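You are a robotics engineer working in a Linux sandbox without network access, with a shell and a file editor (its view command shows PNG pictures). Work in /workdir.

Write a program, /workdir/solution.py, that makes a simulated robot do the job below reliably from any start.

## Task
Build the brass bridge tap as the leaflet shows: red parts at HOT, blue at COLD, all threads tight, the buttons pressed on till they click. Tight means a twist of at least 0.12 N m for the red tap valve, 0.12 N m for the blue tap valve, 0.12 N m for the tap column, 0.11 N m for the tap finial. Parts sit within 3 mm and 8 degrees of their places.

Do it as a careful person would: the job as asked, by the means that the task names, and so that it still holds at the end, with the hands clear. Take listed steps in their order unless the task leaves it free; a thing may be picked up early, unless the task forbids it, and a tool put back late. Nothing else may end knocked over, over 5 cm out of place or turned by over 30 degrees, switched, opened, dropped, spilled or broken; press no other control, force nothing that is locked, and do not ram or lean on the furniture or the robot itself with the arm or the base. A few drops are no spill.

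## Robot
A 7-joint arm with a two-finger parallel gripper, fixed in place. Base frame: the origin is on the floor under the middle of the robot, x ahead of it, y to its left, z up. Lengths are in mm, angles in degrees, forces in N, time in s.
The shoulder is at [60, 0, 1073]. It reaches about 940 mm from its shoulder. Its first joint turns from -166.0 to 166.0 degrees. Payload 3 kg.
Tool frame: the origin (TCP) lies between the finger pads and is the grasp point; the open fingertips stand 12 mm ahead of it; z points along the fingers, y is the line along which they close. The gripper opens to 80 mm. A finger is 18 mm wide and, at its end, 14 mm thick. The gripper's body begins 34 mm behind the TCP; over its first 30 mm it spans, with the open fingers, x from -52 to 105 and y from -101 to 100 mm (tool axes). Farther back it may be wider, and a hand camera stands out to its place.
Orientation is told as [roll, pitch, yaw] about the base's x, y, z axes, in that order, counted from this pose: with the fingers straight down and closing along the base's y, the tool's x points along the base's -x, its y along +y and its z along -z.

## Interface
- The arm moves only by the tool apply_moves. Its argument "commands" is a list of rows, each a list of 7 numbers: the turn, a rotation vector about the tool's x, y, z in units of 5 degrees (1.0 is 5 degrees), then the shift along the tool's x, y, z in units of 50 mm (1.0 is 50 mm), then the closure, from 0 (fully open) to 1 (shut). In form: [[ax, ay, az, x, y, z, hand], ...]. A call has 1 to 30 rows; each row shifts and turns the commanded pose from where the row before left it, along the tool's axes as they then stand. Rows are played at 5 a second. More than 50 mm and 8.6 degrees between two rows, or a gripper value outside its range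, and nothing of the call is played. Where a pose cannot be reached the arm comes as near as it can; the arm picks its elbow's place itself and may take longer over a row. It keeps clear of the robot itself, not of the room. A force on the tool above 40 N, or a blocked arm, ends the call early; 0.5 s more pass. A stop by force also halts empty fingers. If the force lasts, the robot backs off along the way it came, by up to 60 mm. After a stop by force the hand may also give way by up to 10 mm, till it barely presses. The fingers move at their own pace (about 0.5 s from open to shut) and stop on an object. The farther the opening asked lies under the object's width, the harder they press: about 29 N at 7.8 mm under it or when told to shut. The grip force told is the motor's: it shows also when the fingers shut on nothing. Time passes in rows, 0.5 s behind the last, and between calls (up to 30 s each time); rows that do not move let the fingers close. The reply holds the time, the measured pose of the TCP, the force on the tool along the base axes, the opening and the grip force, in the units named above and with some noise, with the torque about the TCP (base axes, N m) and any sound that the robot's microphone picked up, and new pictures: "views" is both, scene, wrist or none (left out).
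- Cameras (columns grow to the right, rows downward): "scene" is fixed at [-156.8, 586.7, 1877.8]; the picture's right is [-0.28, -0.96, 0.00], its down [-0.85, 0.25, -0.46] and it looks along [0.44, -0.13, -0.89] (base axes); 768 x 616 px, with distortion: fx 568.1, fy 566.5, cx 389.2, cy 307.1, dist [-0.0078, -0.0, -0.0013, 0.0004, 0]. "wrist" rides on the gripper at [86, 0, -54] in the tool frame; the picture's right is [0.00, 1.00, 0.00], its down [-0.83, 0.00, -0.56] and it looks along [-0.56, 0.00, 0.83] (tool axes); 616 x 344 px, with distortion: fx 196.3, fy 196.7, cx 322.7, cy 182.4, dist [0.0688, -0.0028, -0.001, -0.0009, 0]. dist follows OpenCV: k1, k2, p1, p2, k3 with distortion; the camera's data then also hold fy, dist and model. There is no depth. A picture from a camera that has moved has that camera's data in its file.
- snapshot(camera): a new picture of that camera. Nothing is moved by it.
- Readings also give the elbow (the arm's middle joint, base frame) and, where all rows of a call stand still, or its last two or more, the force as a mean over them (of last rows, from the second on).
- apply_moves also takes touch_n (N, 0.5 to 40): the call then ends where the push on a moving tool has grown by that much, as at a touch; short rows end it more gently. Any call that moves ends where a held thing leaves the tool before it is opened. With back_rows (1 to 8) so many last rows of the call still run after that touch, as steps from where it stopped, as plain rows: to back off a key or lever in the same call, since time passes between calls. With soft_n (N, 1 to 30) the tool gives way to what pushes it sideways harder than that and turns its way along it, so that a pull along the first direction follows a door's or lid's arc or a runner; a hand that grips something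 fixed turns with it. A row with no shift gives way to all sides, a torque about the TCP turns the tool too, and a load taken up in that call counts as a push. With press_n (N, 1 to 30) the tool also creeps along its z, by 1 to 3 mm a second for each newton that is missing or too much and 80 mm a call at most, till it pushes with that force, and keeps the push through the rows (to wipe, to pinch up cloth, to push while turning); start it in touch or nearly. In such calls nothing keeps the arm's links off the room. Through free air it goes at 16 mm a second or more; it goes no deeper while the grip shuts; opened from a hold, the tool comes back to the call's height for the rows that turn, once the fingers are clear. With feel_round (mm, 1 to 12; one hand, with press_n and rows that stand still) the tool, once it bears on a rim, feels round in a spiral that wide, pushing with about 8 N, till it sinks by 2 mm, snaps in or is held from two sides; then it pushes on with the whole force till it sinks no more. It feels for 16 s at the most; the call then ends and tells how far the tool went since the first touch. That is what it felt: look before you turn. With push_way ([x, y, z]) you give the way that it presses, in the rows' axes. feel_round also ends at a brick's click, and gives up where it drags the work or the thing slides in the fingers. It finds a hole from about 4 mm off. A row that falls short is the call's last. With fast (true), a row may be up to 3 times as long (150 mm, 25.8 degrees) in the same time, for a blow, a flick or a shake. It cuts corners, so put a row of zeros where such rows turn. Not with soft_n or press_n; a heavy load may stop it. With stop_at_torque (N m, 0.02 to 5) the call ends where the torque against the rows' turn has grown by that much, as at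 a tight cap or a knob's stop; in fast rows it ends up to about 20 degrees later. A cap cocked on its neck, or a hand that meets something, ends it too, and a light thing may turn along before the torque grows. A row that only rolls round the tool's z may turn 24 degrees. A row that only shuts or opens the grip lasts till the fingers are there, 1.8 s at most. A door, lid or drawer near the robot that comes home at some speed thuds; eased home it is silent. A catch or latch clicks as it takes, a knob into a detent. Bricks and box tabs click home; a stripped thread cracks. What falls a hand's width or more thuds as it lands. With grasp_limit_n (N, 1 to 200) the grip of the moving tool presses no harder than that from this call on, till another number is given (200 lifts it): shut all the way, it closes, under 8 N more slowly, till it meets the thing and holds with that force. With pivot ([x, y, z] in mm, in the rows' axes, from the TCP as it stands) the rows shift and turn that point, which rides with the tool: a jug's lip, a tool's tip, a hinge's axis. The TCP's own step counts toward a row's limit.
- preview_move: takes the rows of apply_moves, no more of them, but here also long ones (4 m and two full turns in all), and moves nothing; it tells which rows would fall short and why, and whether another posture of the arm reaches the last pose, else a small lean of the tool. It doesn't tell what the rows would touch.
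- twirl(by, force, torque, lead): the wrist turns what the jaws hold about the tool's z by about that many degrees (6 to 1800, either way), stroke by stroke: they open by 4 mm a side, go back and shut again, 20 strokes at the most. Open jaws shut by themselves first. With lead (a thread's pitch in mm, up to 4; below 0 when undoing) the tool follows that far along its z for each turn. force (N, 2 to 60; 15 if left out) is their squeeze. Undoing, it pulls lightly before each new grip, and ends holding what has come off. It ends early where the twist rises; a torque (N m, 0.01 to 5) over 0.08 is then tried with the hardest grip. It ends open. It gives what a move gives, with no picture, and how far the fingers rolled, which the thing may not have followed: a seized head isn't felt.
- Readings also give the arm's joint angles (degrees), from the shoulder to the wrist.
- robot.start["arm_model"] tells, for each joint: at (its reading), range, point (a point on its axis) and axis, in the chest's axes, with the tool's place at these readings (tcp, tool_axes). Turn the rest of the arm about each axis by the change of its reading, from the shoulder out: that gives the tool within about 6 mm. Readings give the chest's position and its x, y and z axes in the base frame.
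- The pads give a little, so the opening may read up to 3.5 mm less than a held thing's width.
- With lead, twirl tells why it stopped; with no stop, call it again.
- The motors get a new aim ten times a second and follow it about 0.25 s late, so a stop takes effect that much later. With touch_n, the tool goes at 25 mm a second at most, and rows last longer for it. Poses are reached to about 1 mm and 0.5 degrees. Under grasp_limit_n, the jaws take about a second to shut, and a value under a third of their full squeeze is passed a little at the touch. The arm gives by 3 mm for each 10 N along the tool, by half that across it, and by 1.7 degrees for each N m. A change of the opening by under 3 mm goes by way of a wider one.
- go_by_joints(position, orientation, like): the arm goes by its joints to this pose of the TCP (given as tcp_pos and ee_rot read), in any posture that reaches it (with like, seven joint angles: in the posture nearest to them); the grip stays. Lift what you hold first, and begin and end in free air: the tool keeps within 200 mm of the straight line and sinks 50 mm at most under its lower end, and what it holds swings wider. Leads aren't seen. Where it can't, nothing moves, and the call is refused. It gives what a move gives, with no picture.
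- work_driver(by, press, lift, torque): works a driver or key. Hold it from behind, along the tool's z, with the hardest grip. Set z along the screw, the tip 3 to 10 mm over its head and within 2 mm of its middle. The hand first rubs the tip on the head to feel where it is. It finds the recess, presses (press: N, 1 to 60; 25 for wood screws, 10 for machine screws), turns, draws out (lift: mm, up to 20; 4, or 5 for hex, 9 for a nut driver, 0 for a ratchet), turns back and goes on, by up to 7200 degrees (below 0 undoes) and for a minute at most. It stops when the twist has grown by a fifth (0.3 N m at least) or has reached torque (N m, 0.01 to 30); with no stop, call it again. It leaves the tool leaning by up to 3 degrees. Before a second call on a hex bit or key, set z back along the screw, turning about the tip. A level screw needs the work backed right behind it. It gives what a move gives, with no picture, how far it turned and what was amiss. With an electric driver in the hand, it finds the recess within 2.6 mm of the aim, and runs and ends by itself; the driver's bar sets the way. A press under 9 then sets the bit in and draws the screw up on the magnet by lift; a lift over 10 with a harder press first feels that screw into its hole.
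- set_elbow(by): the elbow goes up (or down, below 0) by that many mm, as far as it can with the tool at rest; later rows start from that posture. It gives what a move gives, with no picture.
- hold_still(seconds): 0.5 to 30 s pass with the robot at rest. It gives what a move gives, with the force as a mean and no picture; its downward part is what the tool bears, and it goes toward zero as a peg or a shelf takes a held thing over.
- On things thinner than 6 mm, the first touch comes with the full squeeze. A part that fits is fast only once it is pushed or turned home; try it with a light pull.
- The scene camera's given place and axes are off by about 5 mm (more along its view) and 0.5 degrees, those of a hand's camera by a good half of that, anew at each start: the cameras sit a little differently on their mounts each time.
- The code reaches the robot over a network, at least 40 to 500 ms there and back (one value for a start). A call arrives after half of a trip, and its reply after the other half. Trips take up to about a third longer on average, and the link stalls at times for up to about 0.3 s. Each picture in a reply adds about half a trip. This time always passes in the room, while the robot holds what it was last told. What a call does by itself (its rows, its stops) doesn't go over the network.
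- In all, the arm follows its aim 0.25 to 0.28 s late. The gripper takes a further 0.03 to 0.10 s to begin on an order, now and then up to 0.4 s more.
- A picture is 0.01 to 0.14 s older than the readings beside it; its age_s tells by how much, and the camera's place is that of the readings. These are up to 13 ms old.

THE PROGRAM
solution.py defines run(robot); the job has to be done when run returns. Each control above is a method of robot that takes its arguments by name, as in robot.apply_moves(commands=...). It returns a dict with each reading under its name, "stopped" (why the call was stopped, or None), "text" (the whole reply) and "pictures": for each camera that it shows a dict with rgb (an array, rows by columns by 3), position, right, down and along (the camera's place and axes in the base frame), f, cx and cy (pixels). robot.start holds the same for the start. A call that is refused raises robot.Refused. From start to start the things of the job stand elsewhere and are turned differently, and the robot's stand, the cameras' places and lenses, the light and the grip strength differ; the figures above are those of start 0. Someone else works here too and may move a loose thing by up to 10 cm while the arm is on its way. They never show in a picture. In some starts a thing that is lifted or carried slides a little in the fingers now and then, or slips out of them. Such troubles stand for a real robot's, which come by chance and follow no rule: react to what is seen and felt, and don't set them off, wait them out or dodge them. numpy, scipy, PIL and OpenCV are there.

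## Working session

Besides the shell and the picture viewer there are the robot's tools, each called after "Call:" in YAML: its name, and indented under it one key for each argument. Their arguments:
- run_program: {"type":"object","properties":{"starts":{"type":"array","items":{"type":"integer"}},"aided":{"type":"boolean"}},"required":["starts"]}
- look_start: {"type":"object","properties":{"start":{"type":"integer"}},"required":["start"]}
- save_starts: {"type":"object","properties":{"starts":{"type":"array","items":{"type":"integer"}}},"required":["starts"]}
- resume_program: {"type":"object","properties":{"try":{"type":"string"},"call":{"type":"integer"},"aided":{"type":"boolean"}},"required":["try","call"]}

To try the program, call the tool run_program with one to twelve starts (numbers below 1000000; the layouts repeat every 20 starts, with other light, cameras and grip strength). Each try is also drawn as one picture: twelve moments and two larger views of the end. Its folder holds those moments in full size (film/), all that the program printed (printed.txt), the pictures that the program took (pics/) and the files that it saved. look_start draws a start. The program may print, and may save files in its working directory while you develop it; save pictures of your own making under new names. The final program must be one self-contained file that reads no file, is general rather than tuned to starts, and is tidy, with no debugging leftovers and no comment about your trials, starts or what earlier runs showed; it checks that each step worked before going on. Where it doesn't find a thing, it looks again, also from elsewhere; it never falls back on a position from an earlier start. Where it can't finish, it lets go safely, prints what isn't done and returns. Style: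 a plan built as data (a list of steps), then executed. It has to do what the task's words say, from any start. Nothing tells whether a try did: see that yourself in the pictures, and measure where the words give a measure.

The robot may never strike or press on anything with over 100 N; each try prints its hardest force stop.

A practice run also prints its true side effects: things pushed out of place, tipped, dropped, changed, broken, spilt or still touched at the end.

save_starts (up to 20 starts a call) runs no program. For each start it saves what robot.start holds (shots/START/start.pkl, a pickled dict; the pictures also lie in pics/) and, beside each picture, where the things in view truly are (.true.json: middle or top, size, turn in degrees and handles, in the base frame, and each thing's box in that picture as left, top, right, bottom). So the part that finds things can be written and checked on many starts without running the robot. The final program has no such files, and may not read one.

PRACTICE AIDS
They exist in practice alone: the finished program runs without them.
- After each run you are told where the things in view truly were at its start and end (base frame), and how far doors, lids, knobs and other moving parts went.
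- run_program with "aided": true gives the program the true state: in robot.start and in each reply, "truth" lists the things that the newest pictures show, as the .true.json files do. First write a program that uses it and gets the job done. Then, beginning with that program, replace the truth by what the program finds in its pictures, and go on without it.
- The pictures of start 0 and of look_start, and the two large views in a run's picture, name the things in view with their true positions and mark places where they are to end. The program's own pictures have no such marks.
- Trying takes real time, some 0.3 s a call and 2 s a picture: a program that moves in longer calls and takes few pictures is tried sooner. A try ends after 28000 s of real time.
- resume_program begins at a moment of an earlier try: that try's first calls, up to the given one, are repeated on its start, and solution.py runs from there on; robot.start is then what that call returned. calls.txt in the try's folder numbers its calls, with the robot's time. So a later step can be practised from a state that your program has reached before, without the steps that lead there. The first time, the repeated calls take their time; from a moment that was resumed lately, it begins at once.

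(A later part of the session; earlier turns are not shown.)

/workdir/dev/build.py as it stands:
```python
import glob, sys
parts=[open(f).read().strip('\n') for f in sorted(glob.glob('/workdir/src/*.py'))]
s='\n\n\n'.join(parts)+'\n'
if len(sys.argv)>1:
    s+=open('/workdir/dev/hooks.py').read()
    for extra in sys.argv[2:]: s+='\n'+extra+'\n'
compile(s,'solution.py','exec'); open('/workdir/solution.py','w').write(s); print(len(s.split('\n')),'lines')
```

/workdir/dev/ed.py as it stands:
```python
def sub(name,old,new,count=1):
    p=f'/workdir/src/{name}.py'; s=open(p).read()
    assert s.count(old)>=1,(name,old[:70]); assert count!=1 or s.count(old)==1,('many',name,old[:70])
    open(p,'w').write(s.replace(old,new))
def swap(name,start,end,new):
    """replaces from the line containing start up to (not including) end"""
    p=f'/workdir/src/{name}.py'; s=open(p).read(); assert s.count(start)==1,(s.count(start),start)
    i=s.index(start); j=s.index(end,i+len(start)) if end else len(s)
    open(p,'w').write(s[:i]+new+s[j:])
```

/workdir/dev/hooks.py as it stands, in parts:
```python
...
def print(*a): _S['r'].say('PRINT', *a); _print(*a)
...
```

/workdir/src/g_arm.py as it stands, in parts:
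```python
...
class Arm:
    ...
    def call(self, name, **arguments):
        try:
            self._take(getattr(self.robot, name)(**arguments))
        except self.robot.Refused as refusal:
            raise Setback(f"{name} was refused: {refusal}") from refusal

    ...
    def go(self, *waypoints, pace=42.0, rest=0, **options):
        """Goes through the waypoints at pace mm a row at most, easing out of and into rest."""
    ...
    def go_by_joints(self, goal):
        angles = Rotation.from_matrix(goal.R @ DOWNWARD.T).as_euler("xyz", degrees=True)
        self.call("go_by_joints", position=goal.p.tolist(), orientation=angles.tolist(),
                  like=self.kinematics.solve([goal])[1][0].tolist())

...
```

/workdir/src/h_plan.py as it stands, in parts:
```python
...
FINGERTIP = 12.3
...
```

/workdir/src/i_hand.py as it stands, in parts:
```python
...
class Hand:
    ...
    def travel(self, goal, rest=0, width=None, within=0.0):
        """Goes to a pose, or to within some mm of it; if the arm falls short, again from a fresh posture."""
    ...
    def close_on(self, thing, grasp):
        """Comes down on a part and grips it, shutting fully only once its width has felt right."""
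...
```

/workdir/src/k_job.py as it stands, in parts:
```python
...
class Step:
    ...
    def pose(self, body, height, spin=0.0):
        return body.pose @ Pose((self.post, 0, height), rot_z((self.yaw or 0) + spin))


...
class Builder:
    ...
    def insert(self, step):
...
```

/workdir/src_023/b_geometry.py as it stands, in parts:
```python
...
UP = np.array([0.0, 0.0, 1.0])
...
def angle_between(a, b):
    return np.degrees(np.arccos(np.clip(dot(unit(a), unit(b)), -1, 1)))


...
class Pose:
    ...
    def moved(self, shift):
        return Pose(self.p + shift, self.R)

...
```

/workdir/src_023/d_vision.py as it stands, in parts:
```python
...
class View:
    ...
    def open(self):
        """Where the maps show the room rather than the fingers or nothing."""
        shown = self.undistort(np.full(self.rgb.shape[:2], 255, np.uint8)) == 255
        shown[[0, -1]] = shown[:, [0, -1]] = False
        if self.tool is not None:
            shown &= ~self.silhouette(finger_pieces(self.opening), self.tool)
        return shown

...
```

```bash
cd /workdir && for f in $(grep -l "> slide" runs/*/trace.txt); do echo $f; grep -A9 "> slide" $f | grep -E "touch=8|> slide|mean force" | sed 's/ r=\[[^]]*\]//; s/ T=\[[^]]*\]//' | cut -c1-150; done
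```

```text
runs/015_start33/trace.txt
# > slide [-15.1,143.2,0.]
60 apply_ comma=2 t=184.9 p=[762.4,70.9,943.6] F=[1.8,0.5,5.7] w=33.7 g=43.0 mean force: [1.05, 0.41, 5.7]
61 apply_ comma=30 touch=8 t=186.7 p=[761.4,79.1,944.0] F=[0.6,-1.1,1.1] w=33.7 g=42.3 stopped in row 5: the force on the tool changed by as much as w
62 apply_ comma=2 t=188.0 p=[761.4,79.1,944.0] F=[-0.3,-0.2,0.5] w=44.2 g=0.1 mean force: [-0.04, -0.06, -0.25]
# > slide [-13.8,131.3,0.]
71 apply_ comma=2 t=210.7 p=[761.9,79.2,944.2] F=[-0.5,-0.3,4.8] w=33.2 g=43.4 mean force: [0.35, -1.12, 4.58]
72 apply_ comma=28 touch=8 t=217.1 p=[747.0,210.7,944.1] F=[0.1,-2.1,5.8] w=33.2 g=43.0
73 apply_ comma=2 t=218.9 p=[746.9,210.7,944.1] F=[-0.3,-0.1,0.3] w=44.4 g=0.1 mean force: [-0.26, -0.17, 0.25]
runs/015_start69/trace.txt
# > slide [129.5,-125.,0.]
40 apply_ comma=2 t=127.7 p=[498.4,578.8,949.4] F=[-0.5,0.8,3.2] w=30.5 g=28.1 mean force: [-0.05, 0.14, 2.1]
41 apply_ comma=30 touch=8 t=134.8 p=[601.6,478.9,949.6] F=[-2.3,1.2,8.0] w=30.0 g=28.2
42 apply_ comma=8 touch=8 t=137.3 p=[628.1,453.2,949.7] F=[-2.2,2.6,5.9] w=30.0 g=27.7
43 apply_ comma=2 t=139.3 p=[628.1,453.0,949.7] F=[0.6,-0.6,-0.3] w=41.1 g=0.0 mean force: [-0.22, 0.07, 0.18]
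runs/021_start89/trace.txt
# > slide [110.8,-141.8,0.]
40 apply_ comma=2 t=111.1 p=[497.7,579.5,950.2] F=[-0.2,-1.3,5.6] w=29.3 g=41.9 mean force: [-0.32, 0.08, 3.94]
41 apply_ comma=30 touch=8 t=113.9 p=[522.5,548.7,954.2] F=[-0.8,-0.9,4.8] w=0.0 g=32.5 stopped in row 11: the force on the tool changed by as much as
42 apply_ comma=2 t=115.4 p=[522.4,548.6,954.2] F=[-0.3,1.2,0.3] w=11.1 g=0.0 mean force: [0.25, 0.05, 0.2]
# > slide [87.4,-63.5,0.]
56 apply_ comma=2 t=149.7 p=[534.7,547.2,950.9] F=[-0.8,-0.3,5.0] w=30.0 g=40.5 mean force: [-0.61, -0.68, 4.14]
57 apply_ comma=23 touch=8 t=151.2 p=[542.9,541.3,952.5] F=[-0.6,0.5,0.5] w=0.0 g=31.7 stopped in row 5: the force on the tool changed by as much as w
58 apply_ comma=2 t=152.3 p=[542.8,541.5,952.7] F=[0.0,0.7,-0.6] w=10.9 g=0.1 mean force: [0.35, 0.04, -0.03]
runs/022_start49/trace.txt
# > slide [120.4,-133.8,0.]
42 apply_ comma=2 t=114.8 p=[498.9,578.7,949.3] F=[-0.2,-1.1,3.3] w=30.1 g=42.4 mean force: [-0.28, 0.02, 2.46]
43 apply_ comma=30 touch=8 t=121.4 p=[594.7,469.7,950.0] F=[-1.3,0.5,4.4] w=30.0 g=42.0
44 apply_ comma=8 touch=8 t=123.6 p=[618.5,442.2,949.9] F=[-1.2,1.3,4.0] w=29.4 g=42.0
45 apply_ comma=2 t=125.4 p=[618.6,441.9,949.9] F=[1.0,0.5,-0.4] w=40.6 g=0.0 mean force: [-0.06, 0.15, 0.22]
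runs/022_start73/trace.txt
# > slide [-15.1,143.2,0.]
59 apply_ comma=2 t=177.8 p=[762.6,70.6,943.7] F=[0.0,-0.6,4.5] w=33.4 g=38.7 mean force: [0.19, -0.37, 4.03]
60 apply_ comma=30 touch=8 t=183.0 p=[751.4,165.6,943.7] F=[-0.4,-0.5,3.9] w=33.2 g=37.7 stopped in row 22: the force on the tool changed by as much a
61 apply_ comma=2 t=184.2 p=[751.4,166.2,942.2] F=[-0.2,-0.2,3.3] w=44.3 g=0.1 mean force: [0.25, -0.04, 3.66]
runs/025_start29/trace.txt
# > slide [120.4,-133.8,0.]
41 apply_ comma=2 t=85.9 p=[499.1,579.6,949.6] F=[-0.5,-0.2,3.1] w=30.4 g=33.1 mean force: [0.32, 0.01, 2.93]
42 apply_ comma=2 t=87.0 p=[499.1,579.6,949.6] F=[0.3,0.1,4.3] w=30.4 g=32.9 mean force: [-0.03, -0.52, 3.99]
43 apply_ comma=30 touch=8 t=91.1 p=[545.2,527.0,953.6] F=[0.2,0.8,2.4] w=0.0 g=26.4 stopped in row 17: the held thing left the tool; the commanded po
44 apply_ comma=2 t=92.2 p=[546.3,526.7,953.5] F=[-0.4,0.2,3.1] w=11.0 g=0.1 mean force: [-0.6, -0.06, 2.25]
runs/025_start33/trace.txt
# > slide [-15.1,143.2,0.]
79 apply_ comma=2 t=165.5 p=[762.2,71.8,944.1] F=[-0.5,-0.7,7.4] w=33.4 g=36.0 mean force: [0.19, -0.8, 6.42]
80 apply_ comma=2 t=166.7 p=[762.3,71.8,944.1] F=[0.6,-0.9,6.4] w=33.4 g=35.8 mean force: [0.13, -0.94, 7.15]
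81 apply_ comma=30 touch=8 t=170.9 p=[756.0,142.8,944.2] F=[-1.3,-0.1,1.2] w=33.4 g=35.8 stopped in row 17: the force on the tool changed by as much a
82 apply_ comma=2 t=172.2 p=[756.0,142.8,944.1] F=[-0.3,-0.3,0.1] w=44.3 g=0.0 mean force: [-0.48, -0.13, 0.19]
# > slide [-2.5,72.,0.]
91 apply_ comma=2 t=187.8 p=[753.9,142.0,944.5] F=[1.3,-1.2,4.4] w=33.2 g=38.7 mean force: [0.86, -0.47, 3.99]
92 apply_ comma=2 t=189.0 p=[753.9,142.0,944.5] F=[0.9,-0.5,5.1] w=33.2 g=39.5 mean force: [1.36, -0.66, 4.43]
93 apply_ comma=16 touch=8 t=192.0 p=[752.5,183.1,944.6] F=[-0.3,0.7,1.7] w=33.2 g=39.3 stopped in row 11: the force on the tool changed by as much as
94 apply_ comma=2 t=193.4 p=[752.6,183.0,944.6] F=[-0.5,0.3,0.5] w=44.3 g=0.1 mean force: [-0.05, -0.02, -0.12]
```

```bash
cd /workdir && for f in runs/02[45]_start*/trace.txt runs/022_start*/trace.txt; do awk '/========/{on=($5==0||$5==1)} on' $f | grep -B2 -A2 "< lower" | grep apply | sed 's/ r=\[[^]]*\]//; s/ T=\[[^]]*\]//; s/the force on the tool changed.*/TOUCH/' | cut -c1-170 | tail -6; echo; done 2>/dev/null | head -120
```

```text
134 apply_ comma=2 t=255.3 p=[649.8,355.1,1007.5] F=[0.2,-0.8,0.4] w=26.0 g=0.0 mean force: [0.17, -0.09, 0.06]
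135 apply_ comma=5 t=257.0 p=[649.5,354.8,1044.2] F=[0.5,-0.4,1.0] w=26.0 g=0.2
152 apply_ comma=2 t=283.3 p=[650.6,185.9,1015.9] F=[0.2,1.0,0.9] w=16.3 g=28.2
153 apply_ comma=5 touch=5 t=285.0 p=[651.4,185.4,1007.9] F=[-0.8,0.5,0.2] w=16.3 g=28.1
154 apply_ comma=2 t=286.3 p=[651.3,185.4,1008.0] F=[-0.6,0.8,0.8] w=25.2 g=0.2 mean force: [-0.14, 0.08, 0.04]
155 apply_ comma=5 t=288.0 p=[650.7,185.5,1043.9] F=[-0.4,-0.3,0.1] w=25.2 g=0.1

97 apply_ comma=2 t=173.8 p=[321.1,586.9,1008.2] F=[-0.7,0.1,0.1] w=25.9 g=0.0 mean force: [-0.49, -0.1, 0.03]
98 apply_ comma=5 t=175.6 p=[320.9,586.7,1044.3] F=[-0.2,-0.2,0.3] w=25.9 g=0.1
114 apply_ comma=2 t=197.8 p=[447.8,473.1,1016.7] F=[0.0,1.2,-0.4] w=16.5 g=33.8
115 apply_ comma=5 touch=5 t=199.5 p=[447.8,473.6,1007.2] F=[-0.5,-0.9,-0.3] w=16.5 g=34.0
116 apply_ comma=2 t=200.6 p=[447.9,473.5,1007.3] F=[-0.4,0.2,0.3] w=25.5 g=0.1 mean force: [-0.36, -0.19, 0.24]
117 apply_ comma=5 t=202.3 p=[447.3,473.7,1044.8] F=[0.3,-0.2,0.8] w=25.5 g=0.2

145 apply_ comma=2 t=288.0 p=[198.5,651.6,1006.3] F=[0.1,0.5,-1.2] w=26.2 g=0.0 mean force: [0.21, 0.02, 0.44]
146 apply_ comma=5 t=289.7 p=[197.4,651.5,1044.4] F=[-0.1,-0.5,-0.1] w=26.2 g=0.1
163 apply_ comma=2 t=315.7 p=[301.4,516.9,1014.6] F=[0.0,0.7,-0.1] w=16.5 g=27.2
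164 apply_ comma=4 touch=5 t=317.3 p=[301.1,517.2,1007.3] F=[0.1,0.7,0.1] w=16.5 g=27.2
165 apply_ comma=2 t=318.7 p=[301.0,517.1,1007.5] F=[0.2,-0.3,0.5] w=25.6 g=0.0 mean force: [0.21, 0.15, 0.03]
166 apply_ comma=5 t=320.4 p=[300.8,517.1,1044.1] F=[-0.1,-0.1,-0.1] w=25.6 g=0.0

141 apply_ comma=2 t=251.7 p=[702.3,-293.0,1008.1] F=[-0.4,1.0,0.1] w=25.6 g=0.1 mean force: [0.11, 0.21, -0.06]
142 apply_ comma=5 t=253.4 p=[702.2,-293.0,1043.5] F=[-0.7,0.3,-0.4] w=25.6 g=0.0
174 apply_ comma=2 t=299.7 p=[590.8,-420.9,1014.7] F=[0.2,0.5,-0.3] w=16.9 g=24.9
175 apply_ comma=4 touch=5 t=301.2 p=[590.7,-421.0,1009.8] F=[1.9,0.2,2.5] w=16.9 g=25.2
176 apply_ comma=2 t=302.4 p=[589.9,-421.5,1007.6] F=[-0.1,0.7,-0.3] w=25.5 g=0.2 mean force: [0.18, -0.23, 0.69]
177 apply_ comma=5 t=304.1 p=[589.8,-421.4,1044.5] F=[-0.9,0.1,-0.9] w=25.5 g=0.0

123 apply_ comma=2 t=212.3 p=[236.7,593.8,1007.6] F=[-0.5,-0.3,-0.7] w=25.3 g=0.2 mean force: [0.06, -0.22, -0.27]
124 apply_ comma=5 t=213.9 p=[236.6,593.6,1044.2] F=[-0.5,-0.2,0.5] w=25.3 g=0.0
141 apply_ comma=2 t=235.2 p=[360.9,480.8,1013.4] F=[1.2,0.5,0.1] w=16.8 g=41.6
142 apply_ comma=4 touch=5 t=236.6 p=[362.0,480.2,1007.5] F=[2.9,0.2,0.8] w=16.8 g=41.6
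143 apply_ comma=2 t=237.6 p=[360.9,480.2,1007.5] F=[0.2,0.3,0.3] w=25.7 g=0.1 mean force: [0.72, 0.24, 0.17]
144 apply_ comma=5 t=239.2 p=[361.9,479.9,1043.9] F=[0.3,-1.1,-0.8] w=25.7 g=0.0

172 apply_ comma=2 t=366.3 p=[650.8,204.6,1007.1] F=[-0.3,-0.8,-0.4] w=25.4 g=0.1 mean force: [-0.11, 0.07, 0.02]
173 apply_ comma=5 t=368.1 p=[650.6,204.8,1044.4] F=[0.4,0.1,-0.9] w=25.4 g=0.0
231 apply_ comma=2 t=463.4 p=[651.7,34.3,1014.4] F=[0.3,0.7,0.0] w=16.5 g=43.1
232 apply_ comma=4 touch=5 t=465.0 p=[650.5,34.4,1007.4] F=[-0.2,0.7,-0.7] w=16.5 g=43.2
233 apply_ comma=2 t=466.8 p=[650.5,34.3,1007.3] F=[-0.7,-0.2,-1.0] w=25.4 g=0.1 mean force: [-0.17, 0.18, -0.06]
234 apply_ comma=5 t=468.6 p=[650.3,35.6,1043.5] F=[0.0,-0.2,0.1] w=25.4 g=0.1

123 apply_ comma=2 t=226.0 p=[384.9,576.6,1008.3] F=[0.4,-0.2,-0.1] w=25.5 g=0.2 mean force: [-0.04, 0.26, 0.0]
124 apply_ comma=5 t=227.7 p=[385.6,575.9,1043.6] F=[0.5,0.6,0.9] w=25.5 g=0.1
176 apply_ comma=2 t=317.6 p=[506.0,456.8,1014.4] F=[-0.2,0.7,1.0] w=16.9 g=28.0
177 apply_ comma=4 touch=5 t=319.1 p=[506.0,456.9,1008.4] F=[-0.5,0.6,-0.7] w=16.9 g=28.2
178 apply_ comma=2 t=320.3 p=[506.0,456.9,1007.8] F=[0.1,0.3,-0.2] w=25.6 g=0.0 mean force: [-0.39, -0.24, -0.12]
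179 apply_ comma=5 t=321.9 p=[505.8,457.6,1044.3] F=[-0.6,0.6,-0.3] w=25.6 g=0.0

118 apply_ comma=2 t=235.9 p=[236.7,545.3,1007.1] F=[-0.3,0.0,-0.1] w=25.6 g=0.1 mean force: [-0.02, 0.08, -0.09]
119 apply_ comma=5 t=237.8 p=[236.4,546.0,1044.0] F=[0.5,-1.3,0.0] w=25.6 g=0.1
199 apply_ comma=2 t=382.4 p=[356.9,424.7,1014.7] F=[0.5,0.8,-0.1] w=16.9 g=30.9
200 apply_ comma=4 touch=5 t=384.1 p=[356.3,424.7,1006.5] F=[2.7,0.8,-0.1] w=16.9 g=30.5
201 apply_ comma=2 t=385.2 p=[356.0,424.5,1006.9] F=[-0.4,0.9,0.0] w=22.2 g=0.0 mean force: [1.69, -0.59, 3.43] stopped in row 1: the force on the tool passed its limit a
202 apply_ comma=5 t=387.1 p=[356.4,424.1,1044.3] F=[-0.7,0.8,-0.5] w=25.5 g=0.2

114 apply_ comma=4 t=243.0 p=[448.2,474.8,1018.9] F=[0.3,-0.2,0.2] w=16.9 g=42.4
115 apply_ comma=2 t=244.2 p=[446.5,473.0,1033.1] F=[0.2,0.3,-0.3] w=16.9 g=42.6
120 apply_ comma=2 t=249.5 p=[448.2,473.3,1015.4] F=[0.2,0.3,0.2] w=16.9 g=41.4
121 apply_ comma=5 touch=5 t=251.1 p=[446.9,473.6,1006.5] F=[0.4,0.3,-0.5] w=16.9 g=42.1
122 apply_ comma=2 t=252.3 p=[446.9,473.6,1006.5] F=[-0.1,0.0,-0.6] w=25.6 g=0.0 mean force: [0.0, 0.18, -0.05]
123 apply_ comma=5 t=254.0 p=[446.0,472.9,1043.5] F=[-0.2,-0.6,-0.3] w=25.6 g=0.1

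122 apply_ comma=2 t=274.3 p=[198.2,653.3,1008.2] F=[-0.6,0.5,0.6] w=25.6 g=0.1 mean force: [-0.07, 0.16, -0.14]
123 apply_ comma=5 t=276.0 p=[199.4,654.1,1043.3] F=[-0.2,0.6,-0.4] w=25.6 g=0.0
154 apply_ comma=2 t=332.9 p=[302.0,518.7,1015.8] F=[-0.7,0.2,0.3] w=16.6 g=35.1
155 apply_ comma=5 touch=5 t=334.6 p=[302.8,518.6,1008.6] F=[-0.5,0.7,0.1] w=16.6 g=34.8
156 apply_ comma=2 t=335.9 p=[302.9,518.6,1008.4] F=[-0.5,-0.6,-0.3] w=25.6 g=0.0 mean force: [-0.02, 0.05, -0.18]
157 apply_ comma=5 t=337.7 p=[302.7,518.0,1043.7] F=[-0.1,-0.5,-0.3] w=25.6 g=0.1

69 apply_ comma=2 t=155.2 p=[420.7,628.9,1006.6] F=[-0.7,-1.7,2.6] w=25.5 g=0.1 mean force: [-0.71, -1.1, 2.63]
70 apply_ comma=5 t=156.8 p=[420.2,629.6,1042.2] F=[-0.2,0.1,0.4] w=25.8 g=0.1
87 apply_ comma=2 t=179.8 p=[568.6,550.3,1014.6] F=[0.3,0.3,-1.7] w=17.4 g=22.1
88 apply_ comma=5 touch=5 t=181.4 p=[568.9,549.6,1006.6] F=[0.3,3.3,1.2] w=17.4 g=21.9
89 apply_ comma=2 t=182.6 p=[569.1,548.6,1006.6] F=[1.0,-0.7,2.4] w=25.8 g=0.1 mean force: [0.35, 0.67, 2.35]
90 apply_ comma=5 t=184.2 p=[569.3,549.0,1043.2] F=[0.2,0.0,0.1] w=26.3 g=0.2

73 apply_ comma=2 t=175.3 p=[234.8,578.9,1006.4] F=[1.8,-0.5,3.3] w=25.8 g=0.0 mean force: [0.32, -0.66, 2.55]
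74 apply_ comma=5 t=177.2 p=[234.8,580.1,1042.3] F=[0.3,0.1,-0.2] w=25.8 g=0.1
102 apply_ comma=4 touch=4 t=234.4 p=[362.3,467.0,1013.8] F=[0.6,-0.1,0.4] w=16.7 g=23.7
103 apply_ comma=5 touch=5 t=236.4 p=[361.8,466.8,1006.5] F=[0.3,-0.7,-0.3] w=16.7 g=23.9 stopped in row 5: TOUCH
104 apply_ comma=2 t=237.9 p=[361.9,466.8,1006.5] F=[0.9,-0.4,0.9] w=25.3 g=0.0 mean force: [0.04, 0.32, 0.16]
105 apply_ comma=5 t=239.7 p=[361.9,466.6,1043.9] F=[0.0,-0.1,-0.4] w=25.3 g=0.0

115 apply_ comma=2 t=263.9 p=[306.7,603.0,1006.5] F=[0.5,-0.5,-0.1] w=25.7 g=0.0 mean force: [0.19, 0.11, 0.28]
116 apply_ comma=5 t=265.7 p=[307.8,603.6,1043.1] F=[-0.2,-0.4,0.0] w=25.7 g=0.0
132 apply_ comma=2 t=289.9 p=[409.1,464.7,1014.9] F=[-0.1,-0.4,-0.2] w=16.4 g=27.4
133 apply_ comma=5 touch=5 t=291.6 p=[407.7,465.5,1006.3] F=[-0.5,0.2,-0.2] w=16.4 g=27.1
134 apply_ comma=2 t=293.0 p=[407.7,465.4,1006.2] F=[-0.6,0.0,0.5] w=25.5 g=0.1 mean force: [0.0, 0.03, 0.01]
135 apply_ comma=5 t=294.7 p=[408.7,466.5,1043.8] F=[0.7,0.3,0.4] w=25.5 g=0.1

72 apply_ comma=2 t=158.1 p=[377.2,660.7,1007.9] F=[-0.4,-0.1,0.3] w=25.6 g=0.1 mean force: [-0.04, 0.28, 0.24]
73 apply_ comma=5 t=159.8 p=[377.2,660.7,1044.9] F=[-0.2,-0.2,0.3] w=25.6 g=0.1
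110 apply_ comma=2 t=218.3 p=[450.7,506.3,1014.2] F=[-0.1,-0.2,0.2] w=16.5 g=35.9
111 apply_ comma=5 touch=5 t=219.9 p=[450.9,506.7,1006.2] F=[1.0,1.4,1.7] w=16.5 g=35.6
112 apply_ comma=2 t=220.7 p=[450.8,506.2,1006.2] F=[0.0,0.1,0.6] w=25.3 g=0.0 mean force: [-0.4, 1.97, 4.31] stopped in row 2: the force on the tool passed its limit at 
113 apply_ comma=5 t=222.3 p=[451.5,506.8,1044.9] F=[-0.6,-0.4,-0.3] w=25.4 g=0.0

101 apply_ comma=2 t=254.3 p=[649.7,355.1,1008.3] F=[-0.2,-0.7,0.2] w=25.3 g=0.0 mean force: [-0.06, 0.15, 0.09]
102 apply_ comma=5 t=256.2 p=[649.4,355.2,1043.3] F=[-1.1,-1.1,0.0] w=25.3 g=0.1
117 apply_ comma=4 touch=4 t=283.2 p=[651.3,184.6,1014.3] F=[0.4,-0.2,-0.6] w=16.3 g=38.2
118 apply_ comma=5 touch=5 t=285.1 p=[651.2,184.7,1006.3] F=[-0.6,0.9,1.0] w=16.3 g=38.2
119 apply_ comma=2 t=286.7 p=[651.1,184.5,1006.4] F=[-0.1,-0.5,0.2] w=25.6 g=0.0 mean force: [-0.04, -0.14, 0.24]
120 apply_ comma=5 t=288.7 p=[650.7,184.1,1044.8] F=[-0.7,-0.4,0.1] w=25.2 g=0.0

155 apply_ comma=4 t=351.7 p=[363.5,481.3,1017.6] F=[0.4,-0.1,-0.2] w=16.3 g=40.3
156 apply_ comma=2 t=353.2 p=[362.7,482.7,1032.7] F=[-0.3,-0.5,0.1] w=16.3 g=39.6
160 apply_ comma=2 t=358.8 p=[363.2,481.8,1015.3] F=[0.4,-0.5,-0.4] w=16.3 g=40.4
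161 apply_ comma=5 touch=5 t=360.7 p=[363.5,481.3,1006.7] F=[0.4,0.2,-0.3] w=16.3 g=40.5
162 apply_ comma=2 t=362.2 p=[363.5,481.3,1006.8] F=[0.7,-0.7,0.1] w=25.2 g=0.1 mean force: [0.07, -0.01, -0.06]
163 apply_ comma=5 t=364.2 p=[363.1,482.8,1044.6] F=[0.5,-0.6,-0.2] w=25.2 g=0.1
```

```bash
cd /workdir && cat dev/logrobot.py; ls runs/025_start36; grep -n "passed its limit" runs/02[2-5]*/trace.txt | cut -c1-250
```

```text
import pickle, time, numpy as np
STD=('time','tcp_pos','ee_rot','force:','ft_torque','gripper_width','finger_force','joint angles','elbow','chest','joints allow','truth','stops so far')
class Logged:
    """Practice only: writes every call to trace.txt and keeps the pictures."""
    def __init__(s,robot,keep=True):
        s.robot=robot; s.start=robot.start; s.Refused=robot.Refused; s.f=open('trace.txt','w',buffering=1); s.n=0; s.last=robot.start; s.truth={}
        s.pics=open('pics.pkl','wb') if keep else None; s.tag=''; s.t0=time.time(); s.seen=robot.start.get('truth')
    def say(s,*a): print('#',*a,file=s.f)
    def __getattr__(s,name):
        def call(**kw):
            r=getattr(s.robot,name)(**kw); s.n+=1
            if r.get('truth'): s.seen=r['truth']
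            opts={k:(v if k!='commands' else len(v)) for k,v in kw.items()}
            if 'tcp_pos' in r:
                s.last=r; extra=[l for l in r['text'].split('\n') if not l.startswith(STD)]
                print(s.n,name[:6],*(f'{k[:5]}={v}' for k,v in opts.items()),f"t={r['time']} p={r['tcp_pos']} r={r['ee_rot']} F={r['force']} T={r['ft_torque']} w={r['gripper_width']} g={r['finger_force']}".replace(', ',','),*extra,file=s.f)
            else: print(s.n,name,opts,r['text'][:200] if name!='snapshot' else '',file=s.f)
            if s.pics and r.get('pictures'):
                pickle.dump(dict(n=s.n,tag=s.tag,pictures=r['pictures'],truth=r.get('truth'),reading={k:v for k,v in s.last.items() if k not in('pictures','truth')}),s.pics); s.pics.flush()
            return r
        return call
def read_pics(path):
    out=[]
    with open(path+'/pics.pkl','rb') as f:
        while True:
            try: out.append(pickle.load(f))
            except EOFError: return out
def which(robot):
    import json
    here={t['name']:t['centre'] for t in robot.start.get('truth') or []}
    def same(i): return sum(here.get(t['name'])==t['centre'] for t in json.load(open(f'/workdir/shots/{i}/pics/000_scene.true.json'))['things'])
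    return max(range(20),key=same) if here else None
bare.pkl
calls.txt
film
film.png
pics
pics.pkl
printed.txt
reviews.pkl
solution.py
start.pkl
trace.txt
runs/022_start66/trace.txt:154:112 apply_ comma=2 t=220.7 p=[450.8,506.2,1006.2] r=[-0.1,-0.1,176.3] F=[0.0,0.1,0.6] T=[-0.01,0.0,0.01] w=25.3 g=0.0 mean force: [-0.4, 1.97, 4.31] stopped in row 2: the force on the tool passed its limit at 40 N (the 
runs/025_start36/trace.txt:277:201 apply_ comma=2 t=385.2 p=[356.0,424.5,1006.9] r=[0.2,0.2,149.7] F=[-0.4,0.9,0.0] T=[0.02,-0.02,0.02] w=22.2 g=0.0 mean force: [1.69, -0.59, 3.43] stopped in row 1: the force on the tool passed its limit at 40 N (the
runs/025_start36/trace.txt:439:315 apply_ comma=7 t=768.4 p=[344.9,610.4,987.3] r=[2.0,23.7,-159.0] F=[0.4,0.2,-1.5] T=[0.0,0.04,-0.04] w=49.1 g=0.0 hardest press of base, trunk or arm so far: 45 N stopped in row 7: the force on the tool passed its l
runs/025_start36/trace.txt:440:# PRINT cover at HOT: a move ended early: stopped in row 7: the force on the tool passed its limit at 43 N (the readings are from after the stop); the commanded pose is now the measured one
```

```bash
cd /workdir && grep -n "hardest press" runs/0{15,16,17,18,19,2}*/trace.txt | awk -F: '!s[$1]++' | cut -c1-260; L=$(grep -n "hardest press" runs/025_start36/trace.txt | head -1 | cut -d: -f1); sed -n "$((L-14)),$((L+8))p" runs/025_start36/trace.txt | cut -c1-240; grep -l "hardest press" runs/023*/* 2>/dev/null; head -c 600 runs/023_start108/calls.txt
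```

```text
runs/021_start37/trace.txt:458:316 apply_ comma=5 touch=4 t=971.9 p=[475.3,581.3,933.4] r=[-0.1,-0.6,71.0] F=[0.6,-0.2,0.8] T=[-0.02,0.05,-0.03] w=41.5 g=0.0 the forearm leant on something, up to 47 N hardest press of base, trunk or arm so far: 46 N stopped in
runs/021_start90/trace.txt:513:353 apply_ comma=5 touch=4 t=1046.8 p=[391.0,634.8,956.0] r=[0.6,-1.2,53.8] F=[0.0,-0.2,0.2] T=[-0.04,-0.01,0.02] w=41.6 g=0.0 the forearm leant on something, up to 45 N hardest press of base, trunk or arm so far: 44 N stopped in
runs/025_start36/trace.txt:415:297 apply_ comma=4 touch=4 t=717.2 p=[363.3,596.2,941.9] r=[-0.5,-27.7,97.4] F=[-0.7,-0.8,-0.3] T=[0.0,0.0,0.02] w=49.1 g=0.0 the wrist leant on something, up to 31 N hardest press of base, trunk or arm so far: 31 N
288 snapshot {'camera': 'wrist'} 
# < look_about [] cpu=2.0
289 apply_ comma=5 t=701.5 p=[338.2,634.5,1020.7] r=[-0.3,0.0,123.2] F=[0.8,0.6,0.0] T=[-0.01,-0.01,0.01] w=79.9 g=0.0
290 snapshot {'camera': 'wrist'} 
291 apply_ comma=2 t=703.3 p=[339.2,635.2,1049.3] r=[-0.3,0.0,123.2] F=[-0.6,0.6,1.6] T=[-0.02,0.0,0.0] w=79.9 g=0.0
292 apply_ comma=12 t=706.6 p=[425.8,564.7,1002.0] r=[0.0,-20.0,63.1] F=[-0.2,0.0,-0.7] T=[-0.01,0.0,-0.03] w=79.9 g=0.0
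293 snapshot {'camera': 'wrist'} 
# < inspect cover c=[361.7,599.2,917.6] tilt=180 m=0.29 err=[-0.3,-0.8,0.6] truetilt=180 cpu=1.3
# > shift cover
# > pick cover cost=92.0 open=49.424602453183496 lean=28
# PRINT pinch cover
294 apply_ comma=7 t=711.9 p=[361.9,588.8,988.4] r=[-0.2,-27.6,97.5] F=[0.2,0.1,0.9] T=[0.02,-0.01,-0.02] w=49.1 g=0.1
295 apply_ comma=4 touch=6 t=713.7 p=[362.2,588.7,967.5] r=[0.3,-28.3,96.7] F=[0.4,-0.3,-1.0] T=[0.0,0.03,0.01] w=49.1 g=0.1
296 apply_ comma=4 touch=4 t=715.5 p=[363.1,594.9,947.2] r=[0.2,-28.2,97.2] F=[-0.4,0.1,0.2] T=[0.02,0.08,-0.03] w=49.1 g=0.0
297 apply_ comma=4 touch=4 t=717.2 p=[363.3,596.2,941.9] r=[-0.5,-27.7,97.4] F=[-0.7,-0.8,-0.3] T=[0.0,0.0,0.02] w=49.1 g=0.0 the wrist leant on something, up to 31 N hardest press of base, trunk or arm so far: 31 N
298 apply_ comma=2 t=718.4 p=[364.7,598.3,943.6] r=[-0.7,-28.0,97.5] F=[-0.6,0.2,0.0] T=[0.01,-0.02,0.02] w=49.1 g=0.1 the wrist leant on something, up to 46 N hardest press of base, trunk or arm so far: 45 N stopped in row 2: the arm was b
299 apply_ comma=2 t=719.7 p=[364.9,598.4,943.9] r=[-0.8,-28.1,97.5] F=[-0.2,0.5,0.0] T=[0.0,0.0,-0.01] w=49.1 g=0.0 mean force: [-0.04, -0.28, -0.08] the wrist leant on something, up to 9 N hardest press of base, trunk or arm so far: 45 N
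# PRINT cover at HOT: the fingers met something on the way to the cover
# > look_about [361.7,599.2,917.6]
300 apply_ comma=3 t=721.4 p=[363.8,598.0,989.8] r=[-0.7,-28.0,97.4] F=[0.7,0.5,-0.1] T=[-0.01,0.02,0.03] w=49.1 g=0.0 the wrist leant on something, up to 8 N hardest press of base, trunk or arm so far: 45 N
301 apply_ comma=7 t=723.8 p=[365.9,516.9,1071.0] r=[0.1,-0.1,93.1] F=[-0.3,1.1,-1.0] T=[0.03,0.02,0.05] w=80.1 g=0.1 hardest press of base, trunk or arm so far: 45 N
302 snapshot {'camera': 'wrist'} 
303 apply_ comma=7 t=726.7 p=[248.3,640.7,1079.7] r=[-0.1,0.2,63.5] F=[0.9,0.4,-0.2] T=[-0.03,-0.03,0.0] w=80.1 g=0.1 hardest press of base, trunk or arm so far: 45 N
1 0.1 s snapshot
2 1.7 s apply_moves
3 5.3 s apply_moves
4 5.5 s snapshot
5 8.1 s apply_moves
6 8.3 s snapshot
7 10.8 s apply_moves
8 11.1 s snapshot
9 13.6 s apply_moves
10 13.8 s snapshot
11 16.3 s apply_moves
12 16.6 s snapshot
13 23.6 s apply_moves
14 26.5 s apply_moves
15 26.8 s snapshot
16 29.5 s apply_moves
17 29.7 s snapshot
18 32.5 s apply_moves
19 32.7 s snapshot
20 35.4 s apply_moves
21 35.7 s snapshot
22 41.7 s apply_moves
23 45.2 s go_by_joints
24 50.0 s apply_moves
25 50.2 s snapshot
26 54.0 s apply_moves
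27 54.2 s snapshot
28 58.2 s apply_moves
29 58.4 s snapshot
30 62.2 s apply
```

```bash
cd /workdir && cat > solution.py <<'E'
def run(robot):
    def show(tag, r):
        print(tag, r["time"], r["tcp_pos"], r["ee_rot"], r["joint angles"], r["elbow"], r["stopped"], [l for l in r["text"].splitlines() if "elbow" in l][-1:])
    for pos, rot, like in [([363, 596, 1250], [-0.5, -27.7, 97.4], [30, 20, 38, 95, 0, 70, 0]),
                           ([363, 596, 1200], [-0.5, -27.7, 97.4], [90, 20, -38, 95, 0, 70, 0]),
                           ([420, 200, 1200], [0, -20, 40], [0, 0, 38, 95, 0, 70, 0])]:
        try:
            show("go", robot.go_by_joints(position=pos, orientation=rot, like=like))
            show("elbow", robot.set_elbow(by=200))
        except robot.Refused as e:
            print("refused", e)
E
```

```text
(no output)
```

Call:
run_program:
  starts: [36]
  aided: true

```text
start 36: the program ran to its end; ended at 13 s after 6 calls; force stops 0; side effects: none; picture: runs/026_start36/film.png
truly, at the start (base frame, mm): bridge tap body middle [297.0, 486.0, 949.0], turned -45.0 degrees; valve seat middle [-69.0, 629.0, 910.0], turned -177.0 degrees; valve cover middle [545.0, 353.0, 917.0], turned -73.0 degrees; cross handle middle [456.0, 491.0, 912.0], turned -118.0 degrees; valve seat middle [-11.0, 548.0, 910.0], turned -29.0 degrees; cross handle middle [346.0, 187.0, 912.0], turned 20.0 degrees; spout seal middle [229.0, 352.0, 908.0], turned 172.0 degrees; swan spout middle [436.0, 381.0, 929.0], turned -52.0 degrees; spout seal middle [259.0, 283.0, 908.0], turned 32.0 degrees; red tap valve middle [373.0, 554.0, 933.0], turned -99.0 degrees; red tap button middle [91.0, 781.0, 912.0], turned 70.0 degrees; blue tap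 valve middle [239.0, 722.0, 933.0], turned -135.0 degrees; blue tap button middle [38.0, 714.0, 912.0], turned 14.0 degrees; tap column middle [120.0, 466.0, 968.0], turned -104.0 degrees; tap finial middle [127.0, 768.0, 915.0], turned 107.0 degrees; parts block middle [92.0, 615.0, 913.0], turned -45.0 degrees
truly, at the end (base frame, mm): bridge tap body middle [297.0, 486.0, 949.0], turned -45.0 degrees; valve seat middle [-69.0, 629.0, 910.0], turned -177.0 degrees; valve cover middle [545.0, 353.0, 917.0], turned -73.0 degrees; cross handle middle [456.0, 491.0, 912.0], turned -118.0 degrees; valve seat middle [-11.0, 548.0, 910.0], turned -29.0 degrees; valve cover middle [559.0, 82.0, 917.0], turned -54.0 degrees; cross handle middle [346.0, 187.0, 912.0], turned 20.0 degrees; spout seal middle [229.0, 352.0, 908.0], turned 172.0 degrees; swan spout middle [436.0, 381.0, 929.0], turned -52.0 degrees; spout seal middle [259.0, 283.0, 908.0], turned 32.0 degrees; red tap valve middle [373.0, 554.0, 933.0], turned -99.0 degrees; red tap button middle [91.0, 781.0, 912.0], turned 70.0 degrees; blue tap valve middle [239.0, 722.0, 933.0], turned -135.0 degrees; blue tap button middle [38.0, 714.0, 912.0], turned 14.0 degrees; tap column middle [120.0, 466.0, 968.0], turned -104.0 degrees; tap finial middle [127.0, 768.0, 915.0], turned 107.0 degrees
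go 3.8 [363.3, 595.8, 1249.6] [-0.5, -27.8, 97.5] [2.2, 12.5, 63.4, 92.6, 4.5, 58.3, -36.2] [164.1, 80.9, 1374.8] None ['elbow: [164.1, 80.9, 1374.8]']
elbow 6.1 [362.9, 595.8, 1249.9] [-0.6, -27.8, 97.5] [48.2, 6.4, 11.8, 92.3, 17.2, 59.8, -43.5] [122.5, 95.8, 1376.6] None ['elbow: [122.5, 95.8, 1376.6]']
go 7.5 [363.0, 596.0, 1200.4] [-0.6, -27.8, 97.5] [61.7, 6.3, -2.1, 99.2, 20.6, 53.4, -47.0] [117.0, 99.0, 1378.9] None ['elbow: [117.0, 99.0, 1378.9]']
elbow 8.7 [363.1, 595.9, 1200.4] [-0.6, -27.7, 97.5] [61.7, 6.3, -2.1, 99.2, 20.5, 53.4, -47.0] [117.0, 99.0, 1378.9] None ['elbow: [117.0, 99.0, 1378.9]']
go 11.8 [420.2, 199.7, 1200.2] [0.2, -20.1, 39.8] [-9.2, -44.5, 27.7, 140.0, 30.8, 64.7, -34.8] [-100.1, 65.3, 1350.2] None ['elbow: [-100.1, 65.3, 1350.2]']
elbow 13.3 [420.2, 200.0, 1200.1] [0.1, -20.0, 39.8] [6.7, -40.4, 16.3, 141.0, 19.6, 60.2, -25.9] [-87.7, 5.8, 1364.8] None ['elbow: [-87.7, 5.8, 1364.8]']
```

```bash
cd /workdir && cat > tmp/e6.py <<'E'
import sys; sys.path.insert(0,'/workdir/dev')
from ed import sub
sub('k_job','RIM_HEIGHT + FINGERTIP + 1)','RIM_HEIGHT + FINGERTIP + 1.7)')
sub('g_arm','''    @property
    def wound_up(self):
        """Whether the upper arm has rolled far from the elbow-up posture that the planning counts on."""
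        return abs(self.reply["joint angles"][2]) > 45
''','''    @property
    def roll(self):
        """How far the upper arm has rolled from the elbow-up posture that the planning counts on."""
        return abs(self.reply["joint angles"][2])

    def raise_elbow(self):
        with suppress(Setback):
            self.call("set_elbow", by=200)
''')
sub('i_hand','if self.arm.wound_up and not self.held:','if self.arm.roll > 45 and not self.held:')
sub('i_hand','''        self.travel(pose.moved(-way_in * 30), width=grasp.opening)
''','''        self.travel(pose.moved(-way_in * 30), width=grasp.opening)
        if arm.roll > 15 and angle_between(pose.axis, -UP) > 15:
            arm.raise_elbow()
''')
sub('i_hand','''        """Draws a part along the table."""
        arm = self.arm
        self.close_on(thing, grasp)
        arm.go(arm.pose.moved(grasp.slide), pace=5, touch_n=8)
''','''        """Draws a part along the table, going on if it catches for a moment."""
        arm = self.arm
        self.close_on(thing, grasp)
        goal = arm.pose.moved(grasp.slide)
        for _ in range(3):
            if arm.go(goal, pace=5, touch_n=8) or self.slipped:
                break
''')
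sub('i_hand','''    def check(self, arrived=True):
        if self.held and ("left the tool" in self.arm.stopped or self.arm.opening < self.held_width - 6):
''','''    @property
    def slipped(self):
        return self.held and ("left the tool" in self.arm.stopped or self.arm.opening < self.held_width - 6)

    def check(self, arrived=True):
        if self.slipped:
''')
E
python tmp/e6.py && grep -n "wound_up" src/* dev/*.py; grep -n "WEIGHTS=" runs/025_start28/solution.py
```

```text
2758:SEED=0; DROPS=4; WEIGHTS=[1,1,1,1,2,2,.3,.3,1,1,1,1,1.5,1,2]
```

```bash
cd /workdir && python dev/build.py dev "$(cat dev/drops.py)" "SEED=100; DROPS=2; WEIGHTS=[1,1,1,1,1,1,1,1,1,1,1,1,1.5,1,1.5]" && python -c "import ast;ast.parse(open('solution.py').read())" && cp -r src src_027 && df -h /workdir | tail -1
```

```text
2789 lines
/dev/vda        252G  5.0G   77G   7% /
```

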